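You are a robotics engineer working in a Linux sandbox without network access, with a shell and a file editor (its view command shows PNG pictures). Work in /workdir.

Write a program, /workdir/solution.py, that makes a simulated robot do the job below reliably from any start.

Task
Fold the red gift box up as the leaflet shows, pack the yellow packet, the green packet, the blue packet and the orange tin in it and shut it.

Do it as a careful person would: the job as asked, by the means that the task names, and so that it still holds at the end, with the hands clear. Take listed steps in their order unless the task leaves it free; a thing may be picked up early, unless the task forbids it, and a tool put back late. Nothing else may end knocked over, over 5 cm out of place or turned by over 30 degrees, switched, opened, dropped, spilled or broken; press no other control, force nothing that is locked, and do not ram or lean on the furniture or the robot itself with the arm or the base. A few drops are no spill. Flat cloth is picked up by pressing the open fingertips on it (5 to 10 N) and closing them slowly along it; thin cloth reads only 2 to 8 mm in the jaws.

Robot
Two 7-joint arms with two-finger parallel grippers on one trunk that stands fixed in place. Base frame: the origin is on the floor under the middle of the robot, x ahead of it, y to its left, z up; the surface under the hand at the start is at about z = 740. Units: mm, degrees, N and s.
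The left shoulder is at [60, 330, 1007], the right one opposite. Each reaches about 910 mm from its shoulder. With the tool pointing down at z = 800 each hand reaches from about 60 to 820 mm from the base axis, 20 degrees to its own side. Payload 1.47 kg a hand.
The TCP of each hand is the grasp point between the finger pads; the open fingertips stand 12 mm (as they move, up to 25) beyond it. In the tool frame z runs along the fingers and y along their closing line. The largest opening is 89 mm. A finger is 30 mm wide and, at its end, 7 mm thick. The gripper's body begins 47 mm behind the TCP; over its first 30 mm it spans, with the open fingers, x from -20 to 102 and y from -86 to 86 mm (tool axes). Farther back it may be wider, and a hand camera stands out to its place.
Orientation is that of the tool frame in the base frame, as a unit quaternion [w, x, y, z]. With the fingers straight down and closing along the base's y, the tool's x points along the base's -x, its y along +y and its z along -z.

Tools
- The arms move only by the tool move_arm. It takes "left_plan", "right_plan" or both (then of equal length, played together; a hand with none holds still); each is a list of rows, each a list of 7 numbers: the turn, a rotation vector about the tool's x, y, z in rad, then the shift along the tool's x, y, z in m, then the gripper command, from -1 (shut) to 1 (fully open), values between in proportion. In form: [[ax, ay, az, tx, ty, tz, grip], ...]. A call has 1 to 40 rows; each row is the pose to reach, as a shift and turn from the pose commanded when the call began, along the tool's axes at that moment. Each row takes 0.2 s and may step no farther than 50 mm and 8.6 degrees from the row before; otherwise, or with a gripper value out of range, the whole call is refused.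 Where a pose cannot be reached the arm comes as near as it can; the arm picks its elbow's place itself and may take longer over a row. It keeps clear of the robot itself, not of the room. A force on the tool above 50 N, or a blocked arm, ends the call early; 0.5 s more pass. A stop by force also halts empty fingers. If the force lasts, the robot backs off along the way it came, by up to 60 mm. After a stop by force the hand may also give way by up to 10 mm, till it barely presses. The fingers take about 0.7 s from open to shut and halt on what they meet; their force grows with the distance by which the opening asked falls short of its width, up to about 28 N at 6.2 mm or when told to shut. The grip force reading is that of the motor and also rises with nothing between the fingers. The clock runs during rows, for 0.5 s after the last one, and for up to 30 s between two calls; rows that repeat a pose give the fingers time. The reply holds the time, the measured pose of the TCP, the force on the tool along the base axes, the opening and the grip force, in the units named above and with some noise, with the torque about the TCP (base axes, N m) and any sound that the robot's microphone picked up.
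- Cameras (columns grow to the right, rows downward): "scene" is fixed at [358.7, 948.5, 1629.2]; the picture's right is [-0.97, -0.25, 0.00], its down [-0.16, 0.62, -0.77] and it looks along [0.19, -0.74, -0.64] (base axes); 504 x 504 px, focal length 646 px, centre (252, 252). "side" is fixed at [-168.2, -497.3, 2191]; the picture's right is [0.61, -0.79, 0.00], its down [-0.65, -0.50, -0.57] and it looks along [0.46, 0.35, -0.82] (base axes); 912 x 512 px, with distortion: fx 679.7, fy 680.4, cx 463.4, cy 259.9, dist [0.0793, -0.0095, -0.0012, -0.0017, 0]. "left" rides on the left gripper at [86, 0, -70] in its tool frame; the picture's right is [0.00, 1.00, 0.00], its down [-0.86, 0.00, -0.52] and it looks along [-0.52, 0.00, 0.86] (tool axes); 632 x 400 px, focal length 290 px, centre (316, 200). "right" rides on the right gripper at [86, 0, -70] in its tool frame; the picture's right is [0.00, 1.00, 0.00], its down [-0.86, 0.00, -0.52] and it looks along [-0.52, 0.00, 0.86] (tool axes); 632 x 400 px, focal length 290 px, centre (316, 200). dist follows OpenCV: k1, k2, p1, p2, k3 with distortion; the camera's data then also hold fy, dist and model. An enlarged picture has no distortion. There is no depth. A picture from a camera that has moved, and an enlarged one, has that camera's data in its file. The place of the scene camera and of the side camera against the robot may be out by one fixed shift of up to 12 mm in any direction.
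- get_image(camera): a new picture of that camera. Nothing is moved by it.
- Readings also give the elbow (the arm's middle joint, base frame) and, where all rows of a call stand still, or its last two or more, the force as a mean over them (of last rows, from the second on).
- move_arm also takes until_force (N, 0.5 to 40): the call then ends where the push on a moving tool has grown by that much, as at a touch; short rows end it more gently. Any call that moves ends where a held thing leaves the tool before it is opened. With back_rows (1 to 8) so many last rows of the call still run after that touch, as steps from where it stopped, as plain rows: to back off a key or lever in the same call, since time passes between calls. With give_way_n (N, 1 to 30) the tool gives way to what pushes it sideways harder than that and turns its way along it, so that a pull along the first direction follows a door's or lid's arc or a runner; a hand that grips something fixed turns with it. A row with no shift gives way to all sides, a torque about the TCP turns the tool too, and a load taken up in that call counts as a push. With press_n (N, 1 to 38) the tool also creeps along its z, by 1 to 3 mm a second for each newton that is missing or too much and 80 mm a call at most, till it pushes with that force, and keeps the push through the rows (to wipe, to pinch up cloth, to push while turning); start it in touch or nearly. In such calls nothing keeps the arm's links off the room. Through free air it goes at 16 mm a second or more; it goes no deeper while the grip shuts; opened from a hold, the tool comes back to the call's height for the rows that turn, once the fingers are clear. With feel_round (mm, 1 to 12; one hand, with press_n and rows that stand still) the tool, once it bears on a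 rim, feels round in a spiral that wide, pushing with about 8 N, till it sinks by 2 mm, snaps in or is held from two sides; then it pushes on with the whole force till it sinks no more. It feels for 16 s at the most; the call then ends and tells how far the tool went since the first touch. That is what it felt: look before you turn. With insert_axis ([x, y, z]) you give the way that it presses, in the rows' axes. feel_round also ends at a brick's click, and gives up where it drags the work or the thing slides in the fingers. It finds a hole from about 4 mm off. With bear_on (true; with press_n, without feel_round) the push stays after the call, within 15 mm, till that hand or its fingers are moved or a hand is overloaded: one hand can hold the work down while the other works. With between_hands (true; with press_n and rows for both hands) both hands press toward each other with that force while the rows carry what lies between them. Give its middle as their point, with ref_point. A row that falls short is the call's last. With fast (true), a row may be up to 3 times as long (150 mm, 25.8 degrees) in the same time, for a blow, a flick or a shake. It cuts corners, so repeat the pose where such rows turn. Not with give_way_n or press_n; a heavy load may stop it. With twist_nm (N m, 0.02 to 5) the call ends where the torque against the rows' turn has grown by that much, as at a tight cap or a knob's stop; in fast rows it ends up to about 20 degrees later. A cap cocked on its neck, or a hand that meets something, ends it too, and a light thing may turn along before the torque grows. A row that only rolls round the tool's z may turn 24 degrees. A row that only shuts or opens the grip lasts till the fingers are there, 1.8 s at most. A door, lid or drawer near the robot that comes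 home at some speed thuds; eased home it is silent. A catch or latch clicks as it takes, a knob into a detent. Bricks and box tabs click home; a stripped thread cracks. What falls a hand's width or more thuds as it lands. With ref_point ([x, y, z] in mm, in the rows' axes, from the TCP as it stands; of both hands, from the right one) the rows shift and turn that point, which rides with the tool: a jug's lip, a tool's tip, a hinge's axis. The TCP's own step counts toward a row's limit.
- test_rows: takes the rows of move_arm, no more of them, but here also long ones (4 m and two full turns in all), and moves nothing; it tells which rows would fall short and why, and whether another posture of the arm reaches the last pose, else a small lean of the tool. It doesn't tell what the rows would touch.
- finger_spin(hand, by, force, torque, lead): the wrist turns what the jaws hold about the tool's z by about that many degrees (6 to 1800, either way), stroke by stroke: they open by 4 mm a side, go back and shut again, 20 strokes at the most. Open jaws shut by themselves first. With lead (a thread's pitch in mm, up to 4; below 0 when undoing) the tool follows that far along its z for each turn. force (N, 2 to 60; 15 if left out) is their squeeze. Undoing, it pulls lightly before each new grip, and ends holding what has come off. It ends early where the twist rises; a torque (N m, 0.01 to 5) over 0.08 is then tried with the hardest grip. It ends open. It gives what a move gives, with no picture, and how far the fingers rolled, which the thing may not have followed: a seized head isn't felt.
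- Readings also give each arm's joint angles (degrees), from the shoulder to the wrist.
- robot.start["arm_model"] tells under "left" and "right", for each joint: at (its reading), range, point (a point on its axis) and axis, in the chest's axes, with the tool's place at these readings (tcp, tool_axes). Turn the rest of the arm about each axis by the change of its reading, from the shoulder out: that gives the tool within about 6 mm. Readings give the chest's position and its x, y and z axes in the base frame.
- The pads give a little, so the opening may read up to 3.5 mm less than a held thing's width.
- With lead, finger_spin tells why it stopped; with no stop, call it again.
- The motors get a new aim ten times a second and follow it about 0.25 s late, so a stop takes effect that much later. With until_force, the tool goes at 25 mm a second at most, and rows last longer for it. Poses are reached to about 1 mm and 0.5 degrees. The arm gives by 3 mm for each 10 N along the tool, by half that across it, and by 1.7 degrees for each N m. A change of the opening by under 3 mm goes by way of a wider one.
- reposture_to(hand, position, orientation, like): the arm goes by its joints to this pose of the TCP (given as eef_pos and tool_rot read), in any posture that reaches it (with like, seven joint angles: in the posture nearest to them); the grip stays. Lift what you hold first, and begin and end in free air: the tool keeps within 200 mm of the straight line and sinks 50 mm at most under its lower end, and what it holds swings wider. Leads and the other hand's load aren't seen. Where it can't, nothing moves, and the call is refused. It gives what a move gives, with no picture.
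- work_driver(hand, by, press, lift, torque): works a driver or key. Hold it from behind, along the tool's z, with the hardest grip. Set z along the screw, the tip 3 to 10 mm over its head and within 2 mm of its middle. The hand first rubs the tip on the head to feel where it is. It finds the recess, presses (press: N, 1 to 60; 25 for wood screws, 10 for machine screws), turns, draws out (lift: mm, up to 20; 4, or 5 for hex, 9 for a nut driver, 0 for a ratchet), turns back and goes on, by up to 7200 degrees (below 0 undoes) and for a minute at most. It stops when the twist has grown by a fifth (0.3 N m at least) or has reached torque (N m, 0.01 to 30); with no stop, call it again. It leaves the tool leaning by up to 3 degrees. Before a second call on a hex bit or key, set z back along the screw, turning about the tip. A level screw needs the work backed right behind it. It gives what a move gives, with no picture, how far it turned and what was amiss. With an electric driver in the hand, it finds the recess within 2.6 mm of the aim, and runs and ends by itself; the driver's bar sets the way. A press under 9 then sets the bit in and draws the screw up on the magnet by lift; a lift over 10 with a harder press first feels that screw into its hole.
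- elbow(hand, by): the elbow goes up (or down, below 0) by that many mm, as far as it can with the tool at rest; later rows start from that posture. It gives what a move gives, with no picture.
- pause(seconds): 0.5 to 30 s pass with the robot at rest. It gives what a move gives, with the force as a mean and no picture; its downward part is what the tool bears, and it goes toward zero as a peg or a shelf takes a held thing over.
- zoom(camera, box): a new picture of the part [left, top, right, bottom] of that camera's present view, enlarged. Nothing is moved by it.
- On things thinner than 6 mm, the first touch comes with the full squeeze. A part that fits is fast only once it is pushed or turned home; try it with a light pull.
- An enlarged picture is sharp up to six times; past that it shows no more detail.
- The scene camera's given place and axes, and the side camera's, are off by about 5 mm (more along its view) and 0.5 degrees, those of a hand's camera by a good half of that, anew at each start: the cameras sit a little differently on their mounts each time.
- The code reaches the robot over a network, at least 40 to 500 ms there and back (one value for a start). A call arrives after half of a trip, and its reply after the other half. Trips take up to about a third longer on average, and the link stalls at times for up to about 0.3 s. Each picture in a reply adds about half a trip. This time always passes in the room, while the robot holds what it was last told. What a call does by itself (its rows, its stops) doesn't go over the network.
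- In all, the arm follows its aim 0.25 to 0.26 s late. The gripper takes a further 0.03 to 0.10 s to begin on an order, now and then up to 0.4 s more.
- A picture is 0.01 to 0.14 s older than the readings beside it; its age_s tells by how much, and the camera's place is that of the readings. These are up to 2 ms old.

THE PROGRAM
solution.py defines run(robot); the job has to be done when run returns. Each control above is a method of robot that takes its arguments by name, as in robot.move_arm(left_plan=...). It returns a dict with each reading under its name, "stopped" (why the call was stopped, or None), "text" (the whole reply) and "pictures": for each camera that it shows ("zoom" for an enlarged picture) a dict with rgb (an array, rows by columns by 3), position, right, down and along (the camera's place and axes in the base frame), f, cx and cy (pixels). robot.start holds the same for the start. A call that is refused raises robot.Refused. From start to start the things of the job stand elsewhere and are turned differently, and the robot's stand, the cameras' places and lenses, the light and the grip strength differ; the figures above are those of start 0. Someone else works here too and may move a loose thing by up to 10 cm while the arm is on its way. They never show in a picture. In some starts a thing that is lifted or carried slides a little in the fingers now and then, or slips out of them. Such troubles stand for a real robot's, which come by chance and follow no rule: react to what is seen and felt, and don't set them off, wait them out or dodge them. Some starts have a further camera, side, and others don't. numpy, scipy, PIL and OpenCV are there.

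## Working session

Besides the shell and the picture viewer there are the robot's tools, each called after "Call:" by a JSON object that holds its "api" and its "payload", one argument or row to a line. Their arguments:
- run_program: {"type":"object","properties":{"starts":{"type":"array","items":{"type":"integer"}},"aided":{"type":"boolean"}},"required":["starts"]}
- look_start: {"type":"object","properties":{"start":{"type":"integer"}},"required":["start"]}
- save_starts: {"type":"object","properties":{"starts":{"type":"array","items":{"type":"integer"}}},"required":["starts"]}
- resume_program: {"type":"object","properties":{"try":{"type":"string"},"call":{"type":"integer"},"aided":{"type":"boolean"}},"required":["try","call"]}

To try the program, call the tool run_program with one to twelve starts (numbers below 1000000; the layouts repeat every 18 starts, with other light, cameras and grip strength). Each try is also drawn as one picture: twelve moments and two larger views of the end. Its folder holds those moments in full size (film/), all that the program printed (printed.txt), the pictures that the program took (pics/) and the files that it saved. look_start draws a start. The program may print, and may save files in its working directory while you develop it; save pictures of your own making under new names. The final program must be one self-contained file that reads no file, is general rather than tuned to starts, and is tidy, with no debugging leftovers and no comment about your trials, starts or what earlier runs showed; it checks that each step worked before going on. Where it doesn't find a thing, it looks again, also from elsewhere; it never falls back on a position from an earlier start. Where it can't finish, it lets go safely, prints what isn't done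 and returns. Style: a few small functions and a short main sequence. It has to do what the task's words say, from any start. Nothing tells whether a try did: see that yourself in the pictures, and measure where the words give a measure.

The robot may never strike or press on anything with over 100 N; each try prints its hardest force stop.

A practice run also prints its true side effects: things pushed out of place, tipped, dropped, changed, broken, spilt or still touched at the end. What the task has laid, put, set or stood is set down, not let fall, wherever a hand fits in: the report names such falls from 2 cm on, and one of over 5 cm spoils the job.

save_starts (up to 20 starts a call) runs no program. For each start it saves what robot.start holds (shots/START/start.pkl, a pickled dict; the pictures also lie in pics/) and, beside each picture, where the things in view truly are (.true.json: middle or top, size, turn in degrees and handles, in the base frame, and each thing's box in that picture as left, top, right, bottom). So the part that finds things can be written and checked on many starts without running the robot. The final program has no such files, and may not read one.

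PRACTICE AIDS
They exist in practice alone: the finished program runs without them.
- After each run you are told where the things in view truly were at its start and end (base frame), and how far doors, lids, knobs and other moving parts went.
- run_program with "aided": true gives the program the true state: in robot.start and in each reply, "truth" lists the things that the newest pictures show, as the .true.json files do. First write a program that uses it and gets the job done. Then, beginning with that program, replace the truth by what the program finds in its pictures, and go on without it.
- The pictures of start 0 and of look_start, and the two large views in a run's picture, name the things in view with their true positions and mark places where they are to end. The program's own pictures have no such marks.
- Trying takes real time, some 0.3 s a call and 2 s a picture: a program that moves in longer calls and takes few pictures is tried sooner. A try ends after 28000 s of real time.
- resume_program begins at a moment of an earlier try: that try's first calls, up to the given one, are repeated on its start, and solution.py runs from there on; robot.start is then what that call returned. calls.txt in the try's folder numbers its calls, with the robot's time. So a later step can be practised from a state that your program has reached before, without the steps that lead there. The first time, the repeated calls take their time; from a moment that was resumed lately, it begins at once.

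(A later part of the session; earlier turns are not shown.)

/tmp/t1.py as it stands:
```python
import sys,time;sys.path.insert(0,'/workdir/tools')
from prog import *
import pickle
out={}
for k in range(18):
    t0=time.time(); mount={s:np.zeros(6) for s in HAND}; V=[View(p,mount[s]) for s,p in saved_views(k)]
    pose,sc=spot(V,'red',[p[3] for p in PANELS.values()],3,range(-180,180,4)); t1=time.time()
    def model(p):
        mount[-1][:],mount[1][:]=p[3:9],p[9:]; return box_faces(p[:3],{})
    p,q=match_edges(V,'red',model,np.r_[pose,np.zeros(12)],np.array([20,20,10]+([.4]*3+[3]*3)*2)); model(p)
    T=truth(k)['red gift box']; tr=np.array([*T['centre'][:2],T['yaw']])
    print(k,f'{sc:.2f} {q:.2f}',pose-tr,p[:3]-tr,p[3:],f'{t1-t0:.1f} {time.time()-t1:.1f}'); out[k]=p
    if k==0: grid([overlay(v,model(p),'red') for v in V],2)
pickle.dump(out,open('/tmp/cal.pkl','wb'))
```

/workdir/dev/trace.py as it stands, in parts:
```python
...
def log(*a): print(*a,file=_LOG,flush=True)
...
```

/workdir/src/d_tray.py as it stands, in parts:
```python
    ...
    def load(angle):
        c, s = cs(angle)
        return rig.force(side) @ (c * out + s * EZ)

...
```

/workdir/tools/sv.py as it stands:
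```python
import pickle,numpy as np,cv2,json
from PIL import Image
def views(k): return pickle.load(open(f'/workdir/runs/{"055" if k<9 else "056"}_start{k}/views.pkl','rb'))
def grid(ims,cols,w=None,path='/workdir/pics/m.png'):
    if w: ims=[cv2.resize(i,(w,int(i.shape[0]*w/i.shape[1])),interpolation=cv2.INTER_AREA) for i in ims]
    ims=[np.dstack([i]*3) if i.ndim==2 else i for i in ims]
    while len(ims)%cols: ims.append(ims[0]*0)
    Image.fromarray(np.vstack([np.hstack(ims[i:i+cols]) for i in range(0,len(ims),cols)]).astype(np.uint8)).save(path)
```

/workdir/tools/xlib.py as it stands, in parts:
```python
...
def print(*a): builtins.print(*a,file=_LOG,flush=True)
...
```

```bash
cd /workdir; cat src/f_pack.py; cat src/g_main.py
```

```text
# ---------------------------------------------------------------- packing

# Places in the box (X, Y, turn) that leave room for the fingers, the wings and the flap.
SLOTS = {"yellow": [(0, 37, 0)], "green": [(-63, 1, 90), (-63, -8, 90)], "blue": [(63, 1, 90), (63, -8, 90)],
         "orange": [(0, -20, 0)]}
CARRY = 72 * EZ
Grasp = namedtuple("Grasp", "grip turn opening slot")


def title(name):
    return name + (" tin" if name == "orange" else " packet")


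def edge_points(faces):
    return np.vstack([np.linspace(a, b, int(np.linalg.norm(b - a) / 4) + 2)
                      for face in faces for a, b in zip(face, np.roll(face, 1, 0))])


def clearance(way, points):
    """How near the fingers, the knuckles, the body and the camera come to any of the points."""
    x, y, z = way.rot.inv().apply(points - way.tip).T
    half = way.gap / 2
    blocks = ((-15, 15, half + 7, 0), (-15, 15, half + 13.5, 8.5), (-20, 20, half + 22, 43),
              (-27, 27, half + 45, 53), (-57, 110, 55, 85))
    return min(np.max([behind - x, x - before, abs(y) - width, z + height], 0).min(initial=99)
               for behind, before, width, height in blocks)


def strain(rig, way):
    """By how much a waypoint, or the way down to it, is beyond the right arm's easy reach or its wrist's roll."""
    rot = rig.frame() * way.rot
    wrists = to_base(rig.box, [way.tip, way.tip + CARRY]) - 265 * rot.apply(EZ) - SHOULDER[RIGHT]
    x, y, z = rot.inv().apply(wrists).T
    roll = np.degrees(np.arctan2(wrists[0, 1], wrists[0, 0])) + yaw_of(RIGHT, spin(EZ, 90) * rot) - 180
    return max(np.hypot(np.hypot(x, y) - 76, z).max() - 625, 0) + max(abs(roll) - 150, 0)


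def grips(name):
    """Ways to hold a thing, in its own frame, each with a penalty. Leaning reaches farther."""
    spans = [(0, 50, 0)] if name == "orange" else [
        (yaw, width, shift) for yaw, width, most in ((0, 70, 6), (90, 44, 14)) for shift in (0, -most, most)]
    for (yaw, width, shift), lean, z in product(spans, (0, -12, 12, 22, 33), (2, 7)):
        rot = tool(RIGHT, yaw)
        tip = rot.apply(EX) * (shift + 0.2 * lean) + EZ * (z + 15 * abs(cs(lean)[1]))
        if tip[2] < 11:
            yield Way(tip, rot * spin(EY, lean), width), 0.12 * abs(lean) + 0.25 * abs(shift) + 0.9 * z


def over_goods(rig, name, grip, turn, opening):
    way = carried(rig, grip, rig.box, rig.goods[name] + [0, 0, turn])
    return way._replace(gap=grip.gap + opening)


def in_slot(grip, slot):
    turned = spin(EZ, slot[2])
    return Way(turned.apply(grip.tip) + [*slot[:2], 3], turned * grip.rot, grip.gap + 7)


def plan_grasp(rig, name):
    """The grip that is in reach and keeps clearest of everything, both on the table and in the box."""
    card = from_base(rig.box, edge_points(box_faces(rig.box, rig.folds)[2::2]))
    card = card[card[:, 2] > 6]
    others = from_base(rig.box, edge_points([goods_top(rig, other) for other in GOODS if other != name]))
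    cells = np.argwhere(rig.table.clutter[::2, ::2]) * 2 * CELL + [MAP_X[0], MAP_Y[0]]
    cells = cells[np.hypot(*(cells - rig.goods[name][:2]).T) < 220]
    clutter = from_base(rig.box, np.vstack([at_height(cells, TABLE + z) for z in (15, 60, 110, 160)]))
    turns = range(0, 360, 15 if name == "orange" else 180)

    def merit(way):
        room = min(clearance(way, card), clearance(way, others) + 2)
        return 3 * min(room, 2) + 0.6 * min(room, 8) - strain(rig, way)

    plans = []
    for grip, penalty in grips(name):
        take, turn, opening = max((merit(way) + 0.15 * min(clearance(way, clutter), 25) + 0.6 * opening, turn, opening)
                                  for turn in turns for opening in (9, 18)
                                  for way in [over_goods(rig, name, grip, turn, opening)])
        put, slot = max((merit(in_slot(grip, slot)) - 2 * i, slot) for i, (x, y, angle) in enumerate(SLOTS[name])
                        for slot in [(x, y, angle + extra) for extra in turns])
        plans.append((take + put - penalty, Grasp(grip, turn, opening, slot)))
    return max(plans, key=lambda plan: plan[0])[1]


def raised(way):
    return way._replace(tip=way.tip + CARRY)


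def look_down(rig, x, y):
    """The right hand's view straight down on a place; gives the names of the goods seen."""
    rig.lift(RIGHT, 150)
    rig.travel(RIGHT, Way((x + 60, y, 175), tool(RIGHT, 90, 24, -0.07 * max(y, 0)), 89))
    return note_goods(rig, [rig.view(RIGHT)])


def search(rig, name):
    """Looks for a thing in the box, where it was last seen, and round about."""
    x, y, _ = from_base(rig.box, [*rig.goods[name][:2], TABLE])
    places = (0, -20), (x, y), (220, 0), (220, 180), (360, 0), (360, 180)
    if not any(name in look_down(rig, *place) for place in places):
        raise Failed(f"the {title(name)} cannot be found")


def pick_up(rig, name):
    """Hovers over a thing until it is seen where it was expected, and takes it. Gives the grasp, or None."""
    hidden = False
    for _ in range(5):
        grasp, expected = plan_grasp(rig, name), rig.goods[name]
        planned = over_goods(rig, name, *grasp[:3])
        rig.lift(RIGHT, 150)
        rig.travel(RIGHT, planned._replace(tip=planned.tip + 140 * EZ))
        rig.go(RIGHT, raised(planned))
        if name not in note_goods(rig, [rig.view(RIGHT)]) and not hidden:
            search(rig, name)
            hidden = np.linalg.norm(rig.goods[name][:2] - expected[:2]) < 6
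            continue
        hidden = False
        way = min((over_goods(rig, name, grasp.grip, grasp.turn + flip, grasp.opening) for flip in (0, 180)),
                  key=lambda way: (way.rot.inv() * planned.rot).magnitude())
        if np.linalg.norm(way.tip - planned.tip) > 6 or (way.rot.inv() * planned.rot).magnitude() > 0.15:
            continue
        rig.go(RIGHT, way._replace(tip=way.tip + 26 * EZ))
        if not rig.go(RIGHT, way, until_force=4):
            rig.go(RIGHT, Way(gap=grasp.grip.gap), speed=30)
            rig.go(RIGHT, Way(gap=grasp.grip.gap - 12), STAY)
            if holds(rig, grasp):
                return grasp
            rig.go(RIGHT, way)
        rig.go(RIGHT, raised(way))
    return None


def holds(rig, grasp):
    return abs(rig.gap(RIGHT) - grasp.grip.gap + 1) < 5


def carry(rig, *ways):
    """Moves the right hand with its load, rolling the wrist the way that it can go."""
    here, path = rig.told(RIGHT), []
    for way in ways:
        roll = yaw_of(RIGHT, way.rot) - yaw_of(RIGHT, here.rot)
        if abs(roll) > 120:
            path += [Way(here.tip + t * (way.tip - here.tip), spin(EZ, -roll * t) * here.rot) for t in (1 / 3, 2 / 3)]
        here = way
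        path.append(Way(way.tip, way.rot))
    return not rig.go(RIGHT, *path, speed=110, carrying=True)


def set_down(rig, way):
    """Lowers the load till it touches, and lets go unless that is too high; tells whether it did."""
    rig.go(RIGHT, Way(way.tip - 5 * EZ), until_force=2.5, carrying=True)
    done = rig.at(RIGHT).tip[2] < way.tip[2] + 20
    if done:
        rig.go(RIGHT, Way(rig.at(RIGHT).tip, gap=way.gap), STAY)
    rig.go(RIGHT, Way(way.tip + CARRY), speed=80)
    return done


def put_in(rig, name):
    """Takes a thing round the lid and sets it into its place, or back where it was if something is in the way.
    Tells whether it was set down in the box."""
    grasp, done = pick_up(rig, name), False
    if grasp:
        origin, goal = rig.told(RIGHT)._replace(gap=grasp.grip.gap + 10), in_slot(grasp.grip, grasp.slot)
        beside = goal._replace(tip=np.array([np.clip(origin.tip[0], 0, BESIDE), 0, goal.tip[2]]))
        if carry(rig, raised(origin), raised(beside)) and holds(rig, grasp):
            look(rig, sides=[LEFT], aside=250)
            done = carry(rig, raised(goal)) and holds(rig, grasp) and set_down(rig, goal)
            if not done and holds(rig, grasp):
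                carry(rig, raised(beside), raised(origin))
        below = Way([*rig.told(RIGHT).tip[:2], origin.tip[2]], gap=origin.gap)
        if not done and holds(rig, grasp) and not set_down(rig, below):
            raise Failed(f"there is no room to set the {title(name)} down")
    search(rig, name)
    return done


def packed(rig, name):
    """Whether a thing lies in the box, clear of where the wings and the flap go."""
    x, y, _ = from_base(rig.box, goods_top(rig, name)).T
    return abs(x).max() < 91.5 and -54 < y.min() and y.max() < 67


def pack(rig):
    """Whatever slips on the way is picked up again and set down, even if it fell into the box."""
    note_goods(rig, rig.views)
    park(rig, LEFT, aside=250)
    for name in GOODS:
        for _ in range(4):
            if put_in(rig, name) and packed(rig, name):
                break
    for name in GOODS:
        until(lambda: packed(rig, name), lambda: put_in(rig, name), f"the {title(name)} is not in the box", 2)
    let_go(rig, *LID)


# ---------------------------------------------------------------- the job

def shut(rig):
    def again():
        if rig.folds["flap"] < 65:
            fold_flap(rig)
        shut_lid(rig)

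    until(lambda: rig.folds["back"] + rig.folds["lid"] > 175, again, "the lid does not stay shut")


def hands_off(rig):
    """Sets down whatever is carried and takes both hands away."""
    for side in HAND:
        if rig.gap(side) > max(rig.opening[side] + 5, 35):
            rig.go(side, Way([*rig.told(side).tip[:2], 3]), until_force=3)
        back_out(rig, side, min(rig.gap(side) + 35, 89), 70)
    for side in HAND:
        park(rig, side)


def run(robot):
    rig = Rig(robot)
    steps = [("lay the blank straight", lambda rig: square_blank(rig, survey(rig))), ("fold the tray", fold_tray),
             ("fold the back wall and the lid", fold_lid), ("pack the goods", pack), ("shut the box", shut)]
    for i, (_, step) in enumerate(steps):
        try:
            step(rig)
        except (Failed, robot.Refused) as trouble:
            print(f"Stopped: {trouble}. Not done: {', '.join(what for what, _ in steps[i:])}.")
            return hands_off(rig)
```

```bash
cd /workdir; cat src/a_arms.py; cat src/c_look.py
```

```text
"""Folds the red gift box, packs the three packets and the tin in it, and shuts it.

Places are given in the box's frame: origin on the table under the middle of its floor,
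X to its right, Y toward its lid, Z up. Lengths are in mm, angles in degrees.
A hand is named by its side, LEFT = -1 or RIGHT = +1, so that steps can be mirrored.
"""
import re
from collections import namedtuple
from itertools import permutations, product

import cv2
import numpy as np
from scipy.optimize import least_squares
from scipy.spatial.transform import Rotation

TABLE = 740.0
LEFT, RIGHT = -1, 1
HAND = {LEFT: "left", RIGHT: "right"}
SHOULDER = {side: np.array([60, -330 * side, 1007]) for side in HAND}
EX, EY, EZ = np.eye(3)
GIVE = 0.68  # mm by which the arm yields to each newton


class Failed(Exception):
    """A step did not work."""


# ---------------------------------------------------------------- geometry

def cs(angle):
    return np.cos(np.radians(angle)), np.sin(np.radians(angle))


def spin(axis, angle):
    return Rotation.from_rotvec(np.radians(angle) * np.asarray(axis, float))


def wrap(angle, low=-180):
    return (angle - low) % 360 + low


def to_base(pose, points):
    """Points of a thing that lies on the table at pose (x, y, turn), in the base frame."""
    return spin(EZ, pose[2]).apply(points) + [pose[0], pose[1], TABLE]


def from_base(pose, points):
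    return spin(EZ, -pose[2]).apply(np.asarray(points) - [pose[0], pose[1], TABLE])


def tool(side, yaw, out=0, back=0):
    """Fingers down. Yaw 0, 90, 180, 270: the camera is in front, inside, behind, outside.
    The wrist leans to its own side by out and toward the lid by back."""
    down = Rotation.from_matrix([[0, -1, 0], [-1, 0, 0], [0, 0, -1]])
    return spin([-back, side * out, 0], 1) * spin(EZ, -side * yaw) * down


def yaw_of(side, rot):
    camera = rot.apply(EX)
    return wrap(np.degrees(np.arctan2(-side * camera[0], -camera[1])), -40)


def jaw_axis(rot, toward):
    axis = rot.apply(EY)
    return axis * np.sign(axis @ toward)


def tip_length(gap):
    """How far the fingertips stand beyond the TCP at this opening."""
    return np.sqrt(55 ** 2 - (gap / 2 - 9) ** 2) - 29.9


# ---------------------------------------------------------------- arms

Way = namedtuple("Way", "tip rot gap", defaults=(None, None, None))
STAY = Way()


class Rig:
    """Both arms, driven by the point between the fingertips in the box's frame."""

    def __init__(self, robot):
        self.robot = robot
        self.reading = dict(robot.start)
        self.box = np.array([0.0, 0.0, -90.0])
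        self.folds = dict.fromkeys(PANELS, 0)
        self.mount = {side: np.zeros(6) for side in HAND}
        self.camera = {}
        self.views, self.goods, self.table = [], {}, None
        self.aim = {side: self.measured(side) for side in HAND}
        self.opening = {side: min(self.gap(side), 89) for side in HAND}
        self.clicks = 0

    def call(self, name, **args):
        reply = getattr(self.robot, name)(**args)
        self.reading.update(reply)
        self.clicks += reply["text"].count("click")
        return reply

    def pause(self, seconds):
        self.call("pause", seconds=seconds)

    def frame(self):
        return spin(EZ, self.box[2])

    def measured(self, side):
        w, x, y, z = self.reading[HAND[side] + "_tool_rot"]
        return np.array(self.reading[HAND[side] + "_eef_pos"]), Rotation.from_quat([x, y, z, w])

    def gap(self, side):
        return self.reading[HAND[side] + "_finger_gap"]

    def force(self, side):
        return self.frame().inv().apply(self.reading[HAND[side] + "_force"])

    def _way(self, position, rot, gap):
        tip = from_base(self.box, position + rot.apply(EZ) * tip_length(gap))
        return Way(tip, self.frame().inv() * rot, gap)

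    def _tcp(self, way):
        rot = self.frame() * way.rot
        return to_base(self.box, way.tip) - rot.apply(EZ) * tip_length(way.gap), rot

    def at(self, side):
        """Where the fingertips are."""
        return self._way(*self.measured(side), self.gap(side))

    def told(self, side):
        """Where the fingertips were last sent."""
        return self._way(*self.aim[side], self.opening[side])

    def _fill(self, way, before):
        tip, rot, gap = (old if new is None else new for new, old in zip(Way(*way), before))
        return Way(np.asarray(tip, float), rot, gap)

    def _steps(self, paths, speed, turn):
        """Cuts the paths into rows of 0.2 s; each row holds a waypoint for every moving hand."""
        here, rows = {side: self.told(side) for side in paths}, []
        for i in range(max(map(len, paths.values()))):
            there = {s: self._fill(path[min(i, len(path) - 1)], here[s]) for s, path in paths.items()}
            turns = {s: (here[s].rot.inv() * there[s].rot).as_rotvec() for s in paths}
            count = int(np.ceil(max(max(np.linalg.norm(there[s].tip - here[s].tip) / speed * 5,
                                        np.degrees(np.linalg.norm(turns[s])) / turn * 5,
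                                        abs(there[s].gap - here[s].gap) / 22, 1) for s in paths) - 1e-6))
            for t in np.arange(1, count + 1) / count:
                rows.append({s: Way(a.tip + t * (there[s].tip - a.tip), a.rot * Rotation.from_rotvec(t * turns[s]),
                                    a.gap + t * (there[s].gap - a.gap)) for s, a in here.items()})
            here = there
        return rows

    def _row(self, side, way):
        (start, start_rot), (position, rot) = self.aim[side], self._tcp(way)
        back = start_rot.inv()
        grip = float(np.clip(way.gap / 44.5 - 1, -1, 1))
        return [*(back * rot).as_rotvec(), *back.apply(position - start) / 1000, grip]

    def _settle(self, side, way, reply, pressing):
        """Keeps track of the pose that the arm is commanded to."""
        position, rot = self.measured(side)
        load = np.array(self.reading[HAND[side] + "_force"])
        self.aim[side], self.opening[side] = self._tcp(way), way.gap
        astray = np.linalg.norm(position - self.aim[side][0]) > 4.5 and np.linalg.norm(load) < 1.8
        if "now the measured" in (reply["stopped"] or ""):
            self.aim[side] = position, rot
        elif reply["stopped"] or astray or pressing or "out of reach" in reply["text"]:
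            self.aim[side] = position - 0.6 * load, rot

    def move(self, paths, speed=150, turn=40, carrying=False, **options):
        """Plays {side: waypoints} together and returns why the move stopped, if it did. A row that
        falls short, or card that slips off a pushing finger, ends a call but not the move."""
        rows, catch_up, stops = self._steps(paths, speed, turn), [], 0
        while rows:
            part = (catch_up + rows)[:40]
            plans = {HAND[s] + "_plan": [self._row(s, row[s]) for row in part] for s in paths}
            reply = self.call("move_arm", **plans, **options)
            for side in paths:
                self._settle(side, part[-1][side], reply, "press_n" in options)
            stopped = reply["stopped"]
            stops += bool(stopped)
            if stopped and len(paths) == 1:
                self._settle(-side, self.told(-side), reply, True)
            if stopped and (carrying or options or stops > 9 or "left the tool" not in stopped):
                return stopped
            cut = re.search(r"(?:stopped in|arm can:) row (\d+)", reply["text"])
            played = max((int(cut[1]) if cut else len(part)) - len(catch_up), 1)
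            rows = rows[min(played, len(rows) - 1) if stopped else played:]
            catch_up = self._steps({s: [rows[0][s]] for s in paths}, speed, turn)[:-1] if rows else []
        return None

    def go(self, side, *ways, **options):
        return self.move({side: ways}, **options)

    def travel(self, side, way):
        """Goes through free air to a waypoint and arrives with the elbow up."""
        here = self.told(side)
        way = self._fill(way, here)
        if abs(way.gap - here.gap) > 1:
            self.go(side, Way(gap=way.gap))
        position, rot = self._tcp(way)
        wrist = position - 200 * rot.apply(EZ) - SHOULDER[side]
        swing = np.degrees(np.arctan2(side * wrist[1], wrist[0]))
        x, y, z, w = rot.as_quat()
        try:
            self.call("reposture_to", hand=HAND[side], position=position.tolist(), orientation=[w, x, y, z],
                      like=[swing, 5, 0, 110, 0, 75, swing + yaw_of(side, spin(EZ, 90) * rot) - 180])
            self.aim[side] = position, rot
        except self.robot.Refused:
            start, end = yaw_of(side, here.rot), yaw_of(side, way.rot)
            self.go(side, *[Way(here.tip + t * (way.tip - here.tip), tool(side, start + t * (end - start)))
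                            for t in (0.25, 0.5, 0.75) if abs(end - start) > 120], way)

    def lift(self, side, z=100):
        tip = self.told(side).tip
        if tip[2] < z - 5:
            self.go(side, Way([*tip[:2], z]))

    def view(self, side):
        """Takes a picture; the camera's place is reckoned from the hand's, which is known better."""
        picture = self.call("get_image", camera=HAND[side])["pictures"][HAND[side]]
        position, rot = self.measured(side)
        offset = self.camera.setdefault(side, rot.inv().apply(picture["position"] - position))
        return View({**picture, "position": position + rot.apply(offset)}, self.mount[side])


# ---------------------------------------------------------------- finding things

BLANK = [outline for _, _, _, outline in PANELS.values()]
BESIDE = 190  # X at which the goods are carried round the lid
Table = namedtuple("Table", "edge clutter")


def park(rig, side, ahead=0, aside=180):
    """Takes a hand up beside the box, from where its camera sees all of it."""
    rig.lift(side, 120)
    way, here = Way(np.array([side * aside, ahead, 200]), tool(side, 270)), rig.told(side)
    if np.linalg.norm(here.tip - way.tip) > 25 or (here.rot.inv() * way.rot).magnitude() > 0.2:
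        rig.travel(side, way)


def overview(rig, shift):
    views = []
    for yaw, ahead, z, back in ((0, 400, 310, 10), (180, 570, 250, -8), (270, 520, 300, 0)):
        for side in HAND:
            rig.travel(side, Way((side * 185 - 80 + shift, ahead, z), tool(side, yaw, 0, back), 89))
        views += [rig.view(side) for side in HAND]
    return views


def calibrate(rig, views, pose):
    """Fits the flat blank and the seat of both cameras to pictures from all round."""
    def model(values):
        rig.mount[LEFT][:], rig.mount[RIGHT][:] = values[3:9], values[9:]
        return box_faces(values[:3], {})

    spread = np.array([20, 20, 10] + [0.4, 0.4, 0.4, 4, 4, 4] * 2)
    values, fit = match_edges(views, "red", model, np.r_[pose, np.zeros(12)], spread)
    model(values)
    return values[:3], fit


def find_goods(rig, views, name):
    """The pose of a packet or of the tin in these pictures, or None. Other things have much the same
    colours, so a match counts for less if it is far from where the thing was and from its way into the box."""
    turns, doubt = [0] if name == "orange" else range(0, 180, 10), 0
    if name in rig.goods:
        doubt = 0.4 * ~footprint([np.array([rig.goods[name], to_base(rig.box, BESIDE * EX), rig.box])], 150)
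    pose, score = spot(views, name, [GOODS[name]], GOODS_HEIGHT, turns, doubt)
    if score < 0.45:
        return None
    model, spread = lambda values: goods_faces(name, values), np.array([5, 5, 8])
    pose, fit = match_edges(views, name, model, match_area(views, name, model, pose, spread), spread, (3, 3))
    return pose if score + fit > 0.85 else None


def note_goods(rig, views):
    """Brings the poses of the goods up to date; gives the names of those that were seen."""
    found = {name: find_goods(rig, views, name) for name in GOODS}
    rig.goods.update({name: pose for name, pose in found.items() if pose is not None})
    return [name for name, pose in found.items() if pose is not None]


def goods_top(rig, name):
    return goods_faces(name, rig.goods[name])[0]


def map_table(views, known):
    """The table's front edge, and the cells taken by things other than the known ones."""
    bare = sum(view.from_above(view.bare(), 0) for view in views)
    seen = sum(view.from_above(~view.dark, 0) for view in views)
    free = (bare > 0.45 * np.maximum(seen, 1)) | footprint(known, 16)
    edge = MAP_X[np.argmax(free.mean(1) > 0.5)] - 6
    free[MAP_X < edge + 20] = True
    return Table(edge, cv2.morphologyEx(np.uint8(~free), cv2.MORPH_OPEN, np.ones((3, 3))))


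def survey(rig):
    """Finds the blank, the goods and the free table."""
    for shift in (0, -90, 90):
        views = overview(rig, shift)
        pose, fit = calibrate(rig, views, spot(views, "red", BLANK, 3, range(-180, 180, 5))[0])
        note_goods(rig, views)
        if fit > 0.7 and len(rig.goods) == len(GOODS):
            rig.table = map_table(views, box_faces(pose, {}) + [goods_top(rig, name) for name in GOODS])
            return pose
    raise Failed("the blank and the goods were not all found")


def fit_box(views, pose, folds, loose):
    """The box's pose and the angles of the loose creases, from near these values; None if nothing fits."""
    def model(values):
        return box_faces(values[:3], {**folds, **dict(zip(loose, values[3:]))})

    start = np.r_[pose, [folds[name] for name in loose]]
    for mm, degrees in ((6, 3), (40, 15)):
        spread = np.r_[mm, mm, degrees, [18] * len(loose)]
        rough = match_area(views, "red", model, start, spread)
        values, fit = match_edges(views, "red", model, rough, spread, (6, 4, 3))
        if fit > 0.55:
            return values
    return None


def look(rig, *loose, sides=(LEFT, RIGHT), pose=None, aside=180):
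    """Measures the box's pose and the angles of the loose creases with these hands' cameras."""
    for ahead in (0, -70, 70):
        for side in sides:
            park(rig, side, ahead, aside)
        rig.views = [rig.view(side) for side in sides]
        values = fit_box(rig.views, rig.box if pose is None else pose, rig.folds, loose)
        if values is not None:
            rig.folds.update(zip(loose, values[3:]))
            if pose is None:
                rig.box = values[:3]
            return values[:3]
    raise Failed("the box is not seen as it should be")


# ---------------------------------------------------------------- making room

def rectangle(left, right, front, back):
    return np.array([(left, front), (right, front), (right, back), (left, back)])


def crowding(cells, outlines, turn):
    """For each place of the box, how much these outlines on it run into the cells or come near them."""
    nearness = np.float32(np.clip(1 - distance_to(cells) / 24, 0, 1) ** 3)
    return cv2.filter2D(nearness, -1, stamp(outlines, turn, 400), borderType=cv2.BORDER_REPLICATE)


def route(rig, pose, outlines, finger_room, nearest_x):
    """Poses that lead the box, clear of other things, to a roomy place with its lid away from the robot."""
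    clutter, goods = rig.table.clutter, footprint([goods_top(rig, name) for name in GOODS], 0)
    x, y = np.meshgrid(MAP_X, MAP_Y, indexing="ij")
    turns = pose[2] + wrap(-90 - pose[2]) * np.clip(np.linspace(-0.2, 1.3, 31), 0, 1)
    steps = np.array([(i, j) for i in range(-4, 5) for j in range(-4, 5)])
    cost, choices = np.where(np.hypot(x - pose[0], y - pose[1]) < CELL, 0, np.inf).astype(np.float32), []
    for turn in turns[1:]:
        options = np.array([np.roll(cost, step, (0, 1)) + 0.3 * int(step @ step) for step in steps])
        choices.append(options.argmin(0))
        cost = options.min(0) + 4 * crowding(clutter, outlines, turn) + 2 * crowding(goods, outlines, turn)
        cost[x < rig.table.edge + 80] += 300
    cost += 8 * crowding(goods | clutter, outlines + finger_room, -90)
    cost += crowding(clutter, [rectangle(0, 300, -120, 130)], -90)
    cost += 1.5 * abs(x - nearest_x) + 1000 * (x < nearest_x - CELL) + ((y - 110) / 12) ** 2
    cell, poses = np.array(np.unravel_index(cost.argmin(), cost.shape)), []
    for turn, choice in zip(turns[:0:-1], choices[::-1]):
        poses.append([MAP_X[cell[0]], MAP_Y[cell[1]], turn])
        cell = cell - steps[choice[tuple(cell)]]
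    return np.array(poses[::-1])


def carried(rig, way, start, end):
    """Where a waypoint gets to when it rides on a thing that slides from one pose to another."""
    tip = from_base(rig.box, to_base(end, from_base(start, to_base(rig.box, way.tip))))
    return Way(tip, spin(EZ, end[2] - start[2]) * way.rot)


def drag(rig, pose, poses):
    """Slides the flat blank through these poses under the fingertips of both hands.
    The farther apart they press, the less they slip."""
    def room(pair):
        left, right = (np.array([to_base(p, spot) for p in (pose, *poses)]) for spot in pair)
        reach = max(np.hypot(*(way - SHOULDER[side])[:, :2].T).max() for side, way in zip(HAND, (left, right)))
        inside = min(left[:, 0].min(), right[:, 0].min()) - rig.table.edge
        apart = (left - right)[:, 1].min()
        return min(apart - 140, inside - 25, 700 - reach, 0) + 0.1 * np.linalg.norm(left[0] - right[0])

    spots = [(side * x, y, 3) for side in HAND for x, y in ((65, -148), (127, -92), (127, 0), (127, 92), (115, 195))]
    rig.box = np.array([*pose[:2], -90 - (poses[-1][2] - pose[2]) / 2])
    down = {side: Way(from_base(rig.box, to_base(pose, spot)), tool(side, 270, 5), 0)
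            for side, spot in zip(HAND, max(permutations(spots, 2), key=room))}
    rig.move({side: [way._replace(tip=way.tip + h * EZ) for h in (100, 12)] for side, way in down.items()})
    rig.move({side: [way._replace(tip=way.tip - 2 * EZ)] for side, way in down.items()}, speed=20)
    rig.move({side: [carried(rig, rig.told(side), pose, end) for end in poses] for side in HAND},
             speed=45, turn=15, press_n=7)
    rig.move({side: [Way(rig.told(side).tip + h * EZ) for h in (10, 20, 130)] for side in HAND}, speed=60)
    rig.box = np.array([*poses[-1][:2], -90])


def square_blank(rig, pose):
    """Turns and shifts the blank till it lies wholly on the table, within reach, with room round it."""
    finger_room = [rectangle(-180, 180, -40, 10), rectangle(-10, 50, -215, 0)]
    nearest_x = max(rig.table.edge + 205, 450)
    for _ in range(12):
        rig.box = np.array([*pose[:2], -90])
        pose = look(rig, pose=pose)
        note_goods(rig, rig.views)
        poses = route(rig, pose, BLANK, finger_room, nearest_x)
        if np.linalg.norm(poses[-1][:2] - pose[:2]) < 10 and abs(wrap(pose[2] + 90)) < 3:
            rig.box = np.array([*pose[:2], wrap(pose[2])])
            return
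        poses = poses[abs(poses[:, 2] - pose[2]) < 42]
        drag(rig, pose, poses)
        pose = poses[-1]
    raise Failed("the blank could not be laid straight")
```

```bash
cd /workdir; ls runs/074_start55 | head; ls runs/074_start55/film | head -20; grep -n "orange" runs/074_start55/log.txt | head -30 | cut -c1-220; cat tools/state.py; cat dev/trace.py | head -120
```

```text
calls.txt
film
film.png
goods012.pkl
goods016.pkl
goods024.pkl
goods1016.pkl
goods1018.pkl
goods152.pkl
goods286.pkl
00_0s.png
01_57s.png
02_108s.png
03_193s.png
04_270s.png
05_380s.png
06_526s.png
07_734s.png
08_954s.png
09_1174s.png
10_1373s.png
11_1600s.png
294:PLAN orange tip(0.0 -6.6 10.2) w50 lean33 yaw165 open18 slot(0, -20, 330) yaw30 strain 0 0
304:PLAN orange tip(0.0 -6.6 10.2) w50 lean33 yaw169 open18 slot(0, -20, 330) yaw30 strain 0 0
308:PLAN orange tip(0.0 -6.6 10.2) w50 lean33 yaw149 open18 slot(0, -20, 330) yaw30 strain 51 0
337:PLAN orange tip(0.0 -6.6 10.2) w50 lean33 yaw147 open18 slot(0, -20, 330) yaw30 strain 51 0
365:PLAN orange tip(0.0 -6.6 10.2) w50 lean33 yaw149 open18 slot(0, -20, 330) yaw30 strain 51 0
398:PLAN orange tip(0.0 -6.6 10.2) w50 lean33 yaw150 open18 slot(0, -20, 330) yaw30 strain 49 0
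429:PLAN orange tip(0.0 -6.6 10.2) w50 lean33 yaw150 open18 slot(0, -20, 330) yaw30 strain 50 0
457:PLAN orange tip(0.0 -6.6 10.2) w50 lean33 yaw152 open18 slot(0, -20, 330) yaw30 strain 50 0
485:PLAN orange tip(0.0 -6.6 10.2) w50 lean33 yaw148 open18 slot(0, -20, 330) yaw30 strain 51 0
514:PLAN orange tip(0.0 -6.6 10.2) w50 lean33 yaw150 open18 slot(0, -20, 330) yaw30 strain 51 0
548:PLAN orange tip(0.0 -6.6 10.2) w50 lean33 yaw154 open18 slot(0, -20, 330) yaw30 strain 50 0
580:PLAN orange tip(0.0 -6.6 10.2) w50 lean33 yaw148 open18 slot(0, -20, 330) yaw30 strain 51 0
608:PLAN orange tip(0.0 -6.6 10.2) w50 lean33 yaw148 open18 slot(0, -20, 330) yaw30 strain 51 0
635:PLAN orange tip(0.0 -6.6 10.2) w50 lean33 yaw149 open18 slot(0, -20, 330) yaw30 strain 50 0
663:PLAN orange tip(0.0 -6.6 10.2) w50 lean33 yaw150 open18 slot(0, -20, 330) yaw30 strain 50 0
696:PLAN orange tip(0.0 -6.6 10.2) w50 lean33 yaw151 open18 slot(0, -20, 330) yaw30 strain 50 0
727:PLAN orange tip(0.0 -6.6 10.2) w50 lean33 yaw152 open18 slot(0, -20, 330) yaw30 strain 50 0
755:PLAN orange tip(0.0 -6.6 10.2) w50 lean33 yaw149 open18 slot(0, -20, 330) yaw30 strain 50 0
783:PLAN orange tip(0.0 -6.6 10.2) w50 lean33 yaw151 open18 slot(0, -20, 330) yaw30 strain 50 0
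811:PLAN orange tip(0.0 -6.6 10.2) w50 lean33 yaw152 open18 slot(0, -20, 330) yaw30 strain 50 0
845:PLAN orange tip(0.0 -6.6 10.2) w50 lean33 yaw151 open18 slot(0, -20, 330) yaw30 strain 50 0
876:PLAN orange tip(0.0 -6.6 10.2) w50 lean33 yaw147 open18 slot(0, -20, 330) yaw30 strain 51 0
904:PLAN orange tip(0.0 -6.6 10.2) w50 lean33 yaw149 open18 slot(0, -20, 330) yaw30 strain 50 0
932:PLAN orange tip(0.0 -6.6 10.2) w50 lean33 yaw149 open18 slot(0, -20, 330) yaw30 strain 51 0
960:PLAN orange tip(0.0 -6.6 10.2) w50 lean33 yaw152 open18 slot(0, -20, 330) yaw30 strain 50 0
994:PLAN orange tip(0.0 -6.6 10.2) w50 lean33 yaw150 open18 slot(0, -20, 330) yaw30 strain 50 0
1026:PLAN orange tip(0.0 -6.6 10.2) w50 lean33 yaw150 open18 slot(0, -20, 330) yaw30 strain 50 0
1054:PLAN orange tip(0.0 -6.6 10.2) w50 lean33 yaw149 open18 slot(0, -20, 330) yaw30 strain 50 0
1082:PLAN orange tip(0.0 -6.6 10.2) w50 lean33 yaw149 open18 slot(0, -20, 330) yaw30 strain 51 0
1110:PLAN orange tip(0.0 -6.6 10.2) w50 lean33 yaw151 open18 slot(0, -20, 330) yaw30 strain 50 0
# state.py RUNDIR CALL -> dev/state.py (the Rig's state after that call)
import sys,pickle,glob,base64,zlib
st,mount,camera,table=pickle.load(open(glob.glob('/workdir/runs/'+sys.argv[1])[0]+'/state.pkl','rb')); n=int(sys.argv[2])
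print('next:',st[n]['who']); open('/workdir/dev/state.py','w').write('_STATE=%r\n'%base64.b64encode(zlib.compress(pickle.dumps((st[n],mount,camera,table,n)))))

# ---- dev tracing
import sys as _sys,pickle as _pk
_LOG=open('log.txt','w'); _T={}; _N=[0]; _ST={}
np.set_printoptions(suppress=True,precision=1,linewidth=250)
def log(*a): print(*a,file=_LOG,flush=True)
_f=lambda v:'('+' '.join(f'{x:.0f}' for x in v)+')'
_g=lambda v:'('+' '.join(f'{x:.1f}' for x in v)+')'
_AB={'front':'front wall','ridge':'wall top','inner':'inner wall','back':'back wall','flap':'lid flap','wing':'lid wing'}
def _tn(n): return _AB.get(n,n) if isinstance(n,str) else HAND[n[1]]+' '+_AB.get(n[0],n[0])
def _who():
    f=_sys._getframe(2); n=[]
    while f and len(n)<2:
        if f.f_code.co_name not in ('move','go','call','_call','lift','<lambda>','until','travel','pause','_move','_look'): n.append(f.f_code.co_name+(':%d'%f.f_lineno if not n else ''))
        f=f.f_back
    return '<'.join(n)
_oc=Rig.call
def _call(s,name,**a):
    _ST[_N[0]]=dict(box=s.box.copy(),folds=dict(s.folds),aim={h:(p.copy(),r.as_quat()) for h,(p,r) in s.aim.items()},opening=dict(s.opening),clicks=s.clicks,goods=dict(s.goods),who=_who())
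    _N[0]+=1
    try: r=_oc(s,name,**a)
    except s.robot.Refused as e:
        log(f'!! #{_N[0]} refused',name,e,_who()); raise
    for t in r.get('truth',[]): _T[t['name'].replace('red gift box ','')]=t
    s._seen={t['name'].replace('red gift box ','') for t in r.get('truth',[])}
    if name in('move_arm','reposture_to','pause'):
        odd=[l for l in r['text'].split('\n') if not l.startswith(('time','left_','right_','chest','left joints','right joints','stops so far','truth')) and 'as much as was asked' not in l]
        if odd: log(f'!! #{_N[0]}',_who(),' / '.join(l[:170] for l in odd))
    return r
Rig.call=_call
_om=Rig.move; _last={}
def _angles(s,full=False):
    out=[]
    for n,t in _T.items():
        if 'now' in t and n in s._seen and (abs(t['now']-_last.get(n,0))>1.5 or full and abs(t['now'])>1.5):
            out.append(''.join(w[0] for w in n.split()).upper()+f"={t['now']:.0f}"); _last[n]=t['now']
    return ' '.join(out)
def _err(pose):
    b=_T.get('red gift box')
    return _g([*from_base(pose,b['centre'])[:2],wrap(b['yaw']-pose[2])])+(f" tilt{b['tilt']}" if b.get('tilt') else '') if b else ''
def _move(s,paths,**k):
    r=_om(s,paths,**k)
    log(f"  #{_N[0]} t{s.reading['time']:.0f} {_who()}",*[f"{HAND[h][0]}{_f(s.at(h).tip)}F{_f(s.force(h))}g{s.gap(h):.0f}" for h in HAND if h in paths or np.linalg.norm(s.force(h))>3],_angles(s),'box',_err(s.box),'touch' if r else '')
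    return r
Rig.move=_move
_ol=look; _ome=match_edges; _q=[0]
def match_edges(*a,**k):
    r=_ome(*a,**k); _q[0]=r[1]; return r
def look(rig,*loose,**k):
    before=(rig.box.copy(),dict(rig.folds))
    try: p=_ol(rig,*loose,**k)
    finally: _pk.dump(([(v.picture,v.mount) for v in rig.views],before,loose,dict(_T)),open(f'look{_N[0]:03d}.pkl','wb'))
    log(f"LOOK #{_N[0]} t{rig.reading['time']:.0f} {_who()} at {_f(p)} q={_q[0]:.2f} err",_err(p),*[f"{_tn(n)}={rig.folds[n]:.0f}/{_T.get(_tn(n),{}).get('now',-99):.0f}" for n in loose],'|',_angles(rig,True))
    return p

def dump(rig): _pk.dump((_ST,rig.mount,rig.camera,rig.table and tuple(rig.table)),open('state.pkl','wb'))
def resumed(robot):
    import base64,zlib
    st,mount,camera,table,n=_pk.loads(zlib.decompress(base64.b64decode(_STATE))); rig=Rig(robot); _N[0]=n
    rig.mount,rig.camera,rig.table=mount,camera,Table(*table); st.pop('who'); aim=st.pop('aim'); rig.__dict__.update(st)
    for h,(p,q) in aim.items():
        if np.linalg.norm(rig.measured(h)[0]-p)<35: rig.aim[h]=(p,Rotation.from_quat(q))
    return rig
_omw=measure_wings
def measure_wings(rig):
    _omw(rig); log(f"LOOK #{_N[0]} wings q={_q[0]:.2f}",*[f"{rig.folds[n]:.0f}/{_T.get(_tn(n),{}).get('now',-99):.0f}" for n in WINGS])
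_GN={'yellow':'yellow packet','green':'green packet','blue':'blue packet','orange':'orange tin'}
_ong=note_goods
def note_goods(rig,views):
    seen=_ong(rig,views)
    def e(n):
        t=_T.get(_GN[n]); p=rig.goods[n]
        return n[0]+_f(from_base(rig.box,[*p[:2],TABLE])[:2])+(_f([*(p[:2]-t['centre'][:2]),t['centre'][2]-749,0 if n=='orange' else wrap(2*(p[2]-t['yaw']))/2]) if t else '')
    log(f"GOODS #{_N[0]} t{rig.reading['time']:.0f} {_who()}",*map(e,seen)); _pk.dump(([(v.picture,v.mount) for v in views],dict(_T)),open(f'goods{_N[0]:03d}.pkl','wb'))
    return seen
_opg=plan_grasp
def plan_grasp(rig,name):
    g=_opg(rig,name); w=over_goods(rig,name,*g[:3])
    log(f"PLAN {name} tip{_g(g.grip.tip)} w{g.grip.gap} lean{np.degrees(np.arcsin(g.grip.rot.apply(EX)[2])):.0f} yaw{yaw_of(RIGHT,w.rot):.0f} open{g.opening} slot{g.slot} yaw{yaw_of(RIGHT,in_slot(g.grip,g.slot).rot):.0f} strain {strain(rig,w):.0f} {strain(rig,in_slot(g.grip,g.slot)):.0f}")
    return g
_ofb=fit_box
def fit_box(views,pose,folds,loose):
    v=_ofb(views,pose,folds,loose)
    if _sys._getframe(1).f_code.co_name=='measure_lid':
        log(f'LOOK #{_N[0]} lid q={_q[0]:.2f}',v,_T.get('lid',{}).get('now'),_T.get('back wall',{}).get('now')); _pk.dump(([(w.picture,w.mount) for w in views],(pose,folds),loose,dict(_T)),open(f'look{_N[0]:03d}.pkl','wb'))
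    return v
```

View /workdir/runs/074_start55/film.png

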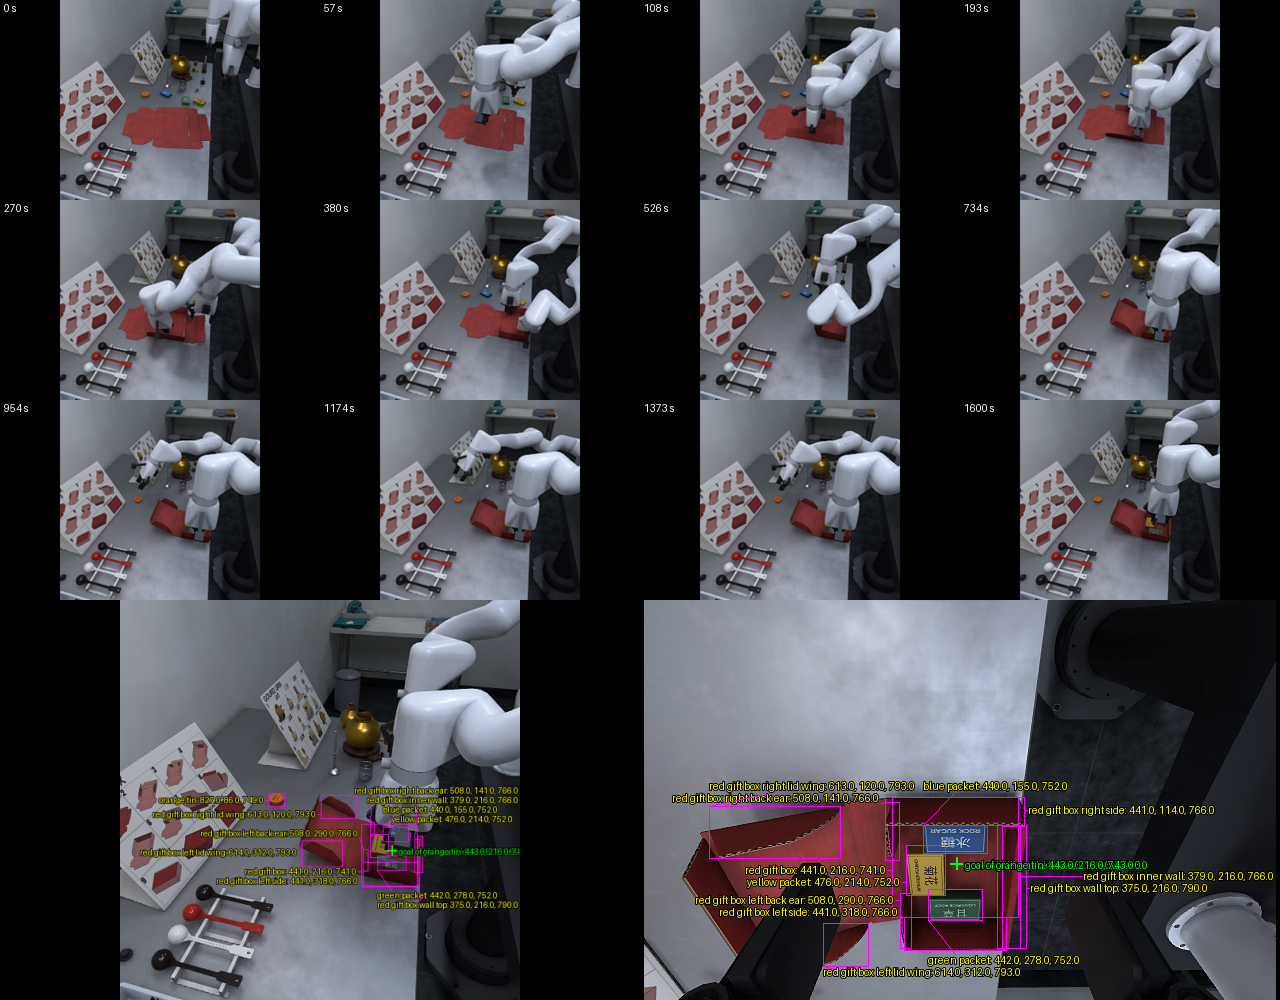

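```bash
cd /workdir; grep -n "MAP_X\|CELL =\|GOODS_HEIGHT =" src/b_vision.py | head; for r in 070 071 073 074; do grep -h "^PLAN" runs/${r}_start*/log.txt | awk '{print $(NF-1)}' | sort -n | uniq -c | awk '{printf "%s:%s ", $2,$1}'; echo; done
python - <<'E'
import glob,pickle,numpy as np
GN=['yellow packet','green packet','blue packet','orange tin']
for d in sorted(glob.glob('/workdir/runs/07[0134]_start*')):
    fs=sorted(glob.glob(d+'/goods*.pkl'),key=lambda f:int(f.split('goods')[-1][:-4]))
    import os
    prev={};out=[]
    for line in open(d+'/log.txt'):
        if line.startswith('GOODS') and 'pick_up' in line:
            pass
    for f in fs[:14]:
        T=pickle.load(open(f,'rb'))[1]
        for n in GN:
            if n in T:
                c=np.array(T[n]['centre'])
                if n in prev and 15<np.linalg.norm(c-prev[n])<115 and abs(c[2]-749)<1.5: out.append(f"{n[0]} {prev[n][:2]}->{c[:2]} @{f.split('goods')[-1][:-4]}")
                prev[n]=c
    if out: print(d[-11:],out)
E
```

```text
35:GOODS_HEIGHT = 18
65:MAP_X, MAP_Y, CELL = np.arange(0, 1100, 4.0), np.arange(-500, 750, 4.0), 4.0
117:        x, y = np.meshgrid(MAP_X, MAP_Y, indexing="ij")
149:    image = np.zeros((len(MAP_X), len(MAP_Y)), np.uint8)
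151:        cv2.fillPoly(image, [np.int32((face[:, 1::-1] - [MAP_Y[0], MAP_X[0]]) / CELL * 16)], 1, shift=4)
170:        best = max(best, (np.array([MAP_X[i], MAP_Y[j], turn]), score[i, j]), key=lambda found: found[1])
0:28 
0:56 
0:58 3:1 21:1 
0:58 49:1 50:17 51:10 
```

```bash
cd /workdir; NOBOX=1 tools/seg 074_start55 280 305 200 | head -50; cat tools/prog.py; cat dev/t1.py
```

```text
#280 bear_down:669 l(1 -64 51)F(-3 -8 37)g0  box  
#281 bear_down:669 l(1 -64 51)F(-0 -2 36)g0  box  
#282 firm_wall:1063 l(-2 -74 80)F(0 -1 -0)g0  box  
#283 park:469 l(-3 -75 120)F(-0 -1 -0)g0  box  
LOOK #286 let_go:690 at (441 216 -90) q=0.96 err  back wall=11/-99 lid=11/-99 lid flap=78/-99 | 
GOODS #286 pack:1313 y(212 1) g(203 86) b(238 228) o(195 360)
PLAN yellow tip(0.0 0.0 2.0) w44 lean0 yaw23 open18 slot(0, 37, 180) yaw270 strain 0 0
#288 pick_up:1238 r(182 9 199)F(-0 0 -1)g62  box  
#290 pick_up:1239 r(212 1 74)F(1 -0 0)g62  box  
GOODS #291 pick_up:1240 y(212 1) g(202 84) b(230 214)
#292 pick_up:1249 r(211 1 27)F(-0 0 -1)g62  box  
#293 pick_up:1250 r(212 0 1)F(1 -0 -0)g62  box  
#294 pick_up:1251 r(213 0 0)F(1 1 1)g44  box  
#295 pick_up:1252 r(212 0 3)F(1 -0 -1)g43  box  
#296 carry:1273 r(190 -0 78)F(-0 -0 0)g43  box  
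LOOK #297 put_in:1294 at (440 215 -90) q=0.96 err  | 
#298 carry:1273 r(0 38 78)F(-1 -0 -0)g43  box  
#299 set_down:1278 r(2 36 4)F(-1 -0 1)g43  box  touch
#300 set_down:1281 r(0 36 4)F(-0 1 -0)g51  box  
#301 set_down:1282 r(-2 39 76)F(-0 -0 0)g51  box  
#302 look_down:1218 r(-2 38 151)F(1 1 -0)g51  box  
#303 look_down:1219 r(-2 38 151)F(-0 -0 -0)g89  box  
GOODS #305 look_down:1220 y(1 37) g(200 88) b(240 225)
PLAN green tip(0.0 -2.4 5.1) w70 lean12 yaw170 open18 slot(-63, 1, 270) yaw90 strain 0 0
import glob,sys
sys.path.insert(0,'/workdir/tools')
exec(''.join(open(f).read() for f in sorted(glob.glob('/workdir/src/*.py'))))
from sv import views as saved_views,grid
from u import truth
np.set_printoptions(suppress=True,precision=1,linewidth=200)
def overlay(v,faces,colour=None,s=1):
    im=cv2.resize(np.uint8(np.clip(v.rgb*255,0,255)),None,fx=s,fy=s,interpolation=cv2.INTER_CUBIC)
    for _,c in v.outlines(faces): cv2.polylines(im,[np.int32(((c+.5)*s-.5)*16)],True,(0,255,255),1,cv2.LINE_AA,4)
    if colour:
        for p in find_edges(v,colour,faces,3)[1]: cv2.circle(im,tuple(np.int32((p+.5)*s)),1,(255,255,0),-1)
    return im

_oh=hands_off
def hands_off(rig): log('FAILED',_sys.exc_info()[1]); _oh(rig)
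_orun=run; _oi=Rig.__init__; _R=[]
def _init(s,r): _oi(s,r); _R.append(s)
Rig.__init__=_init
def run(robot):
    try: _orun(robot); log('END',_angles(_R[0],True))
    finally: dump(_R[0])
```

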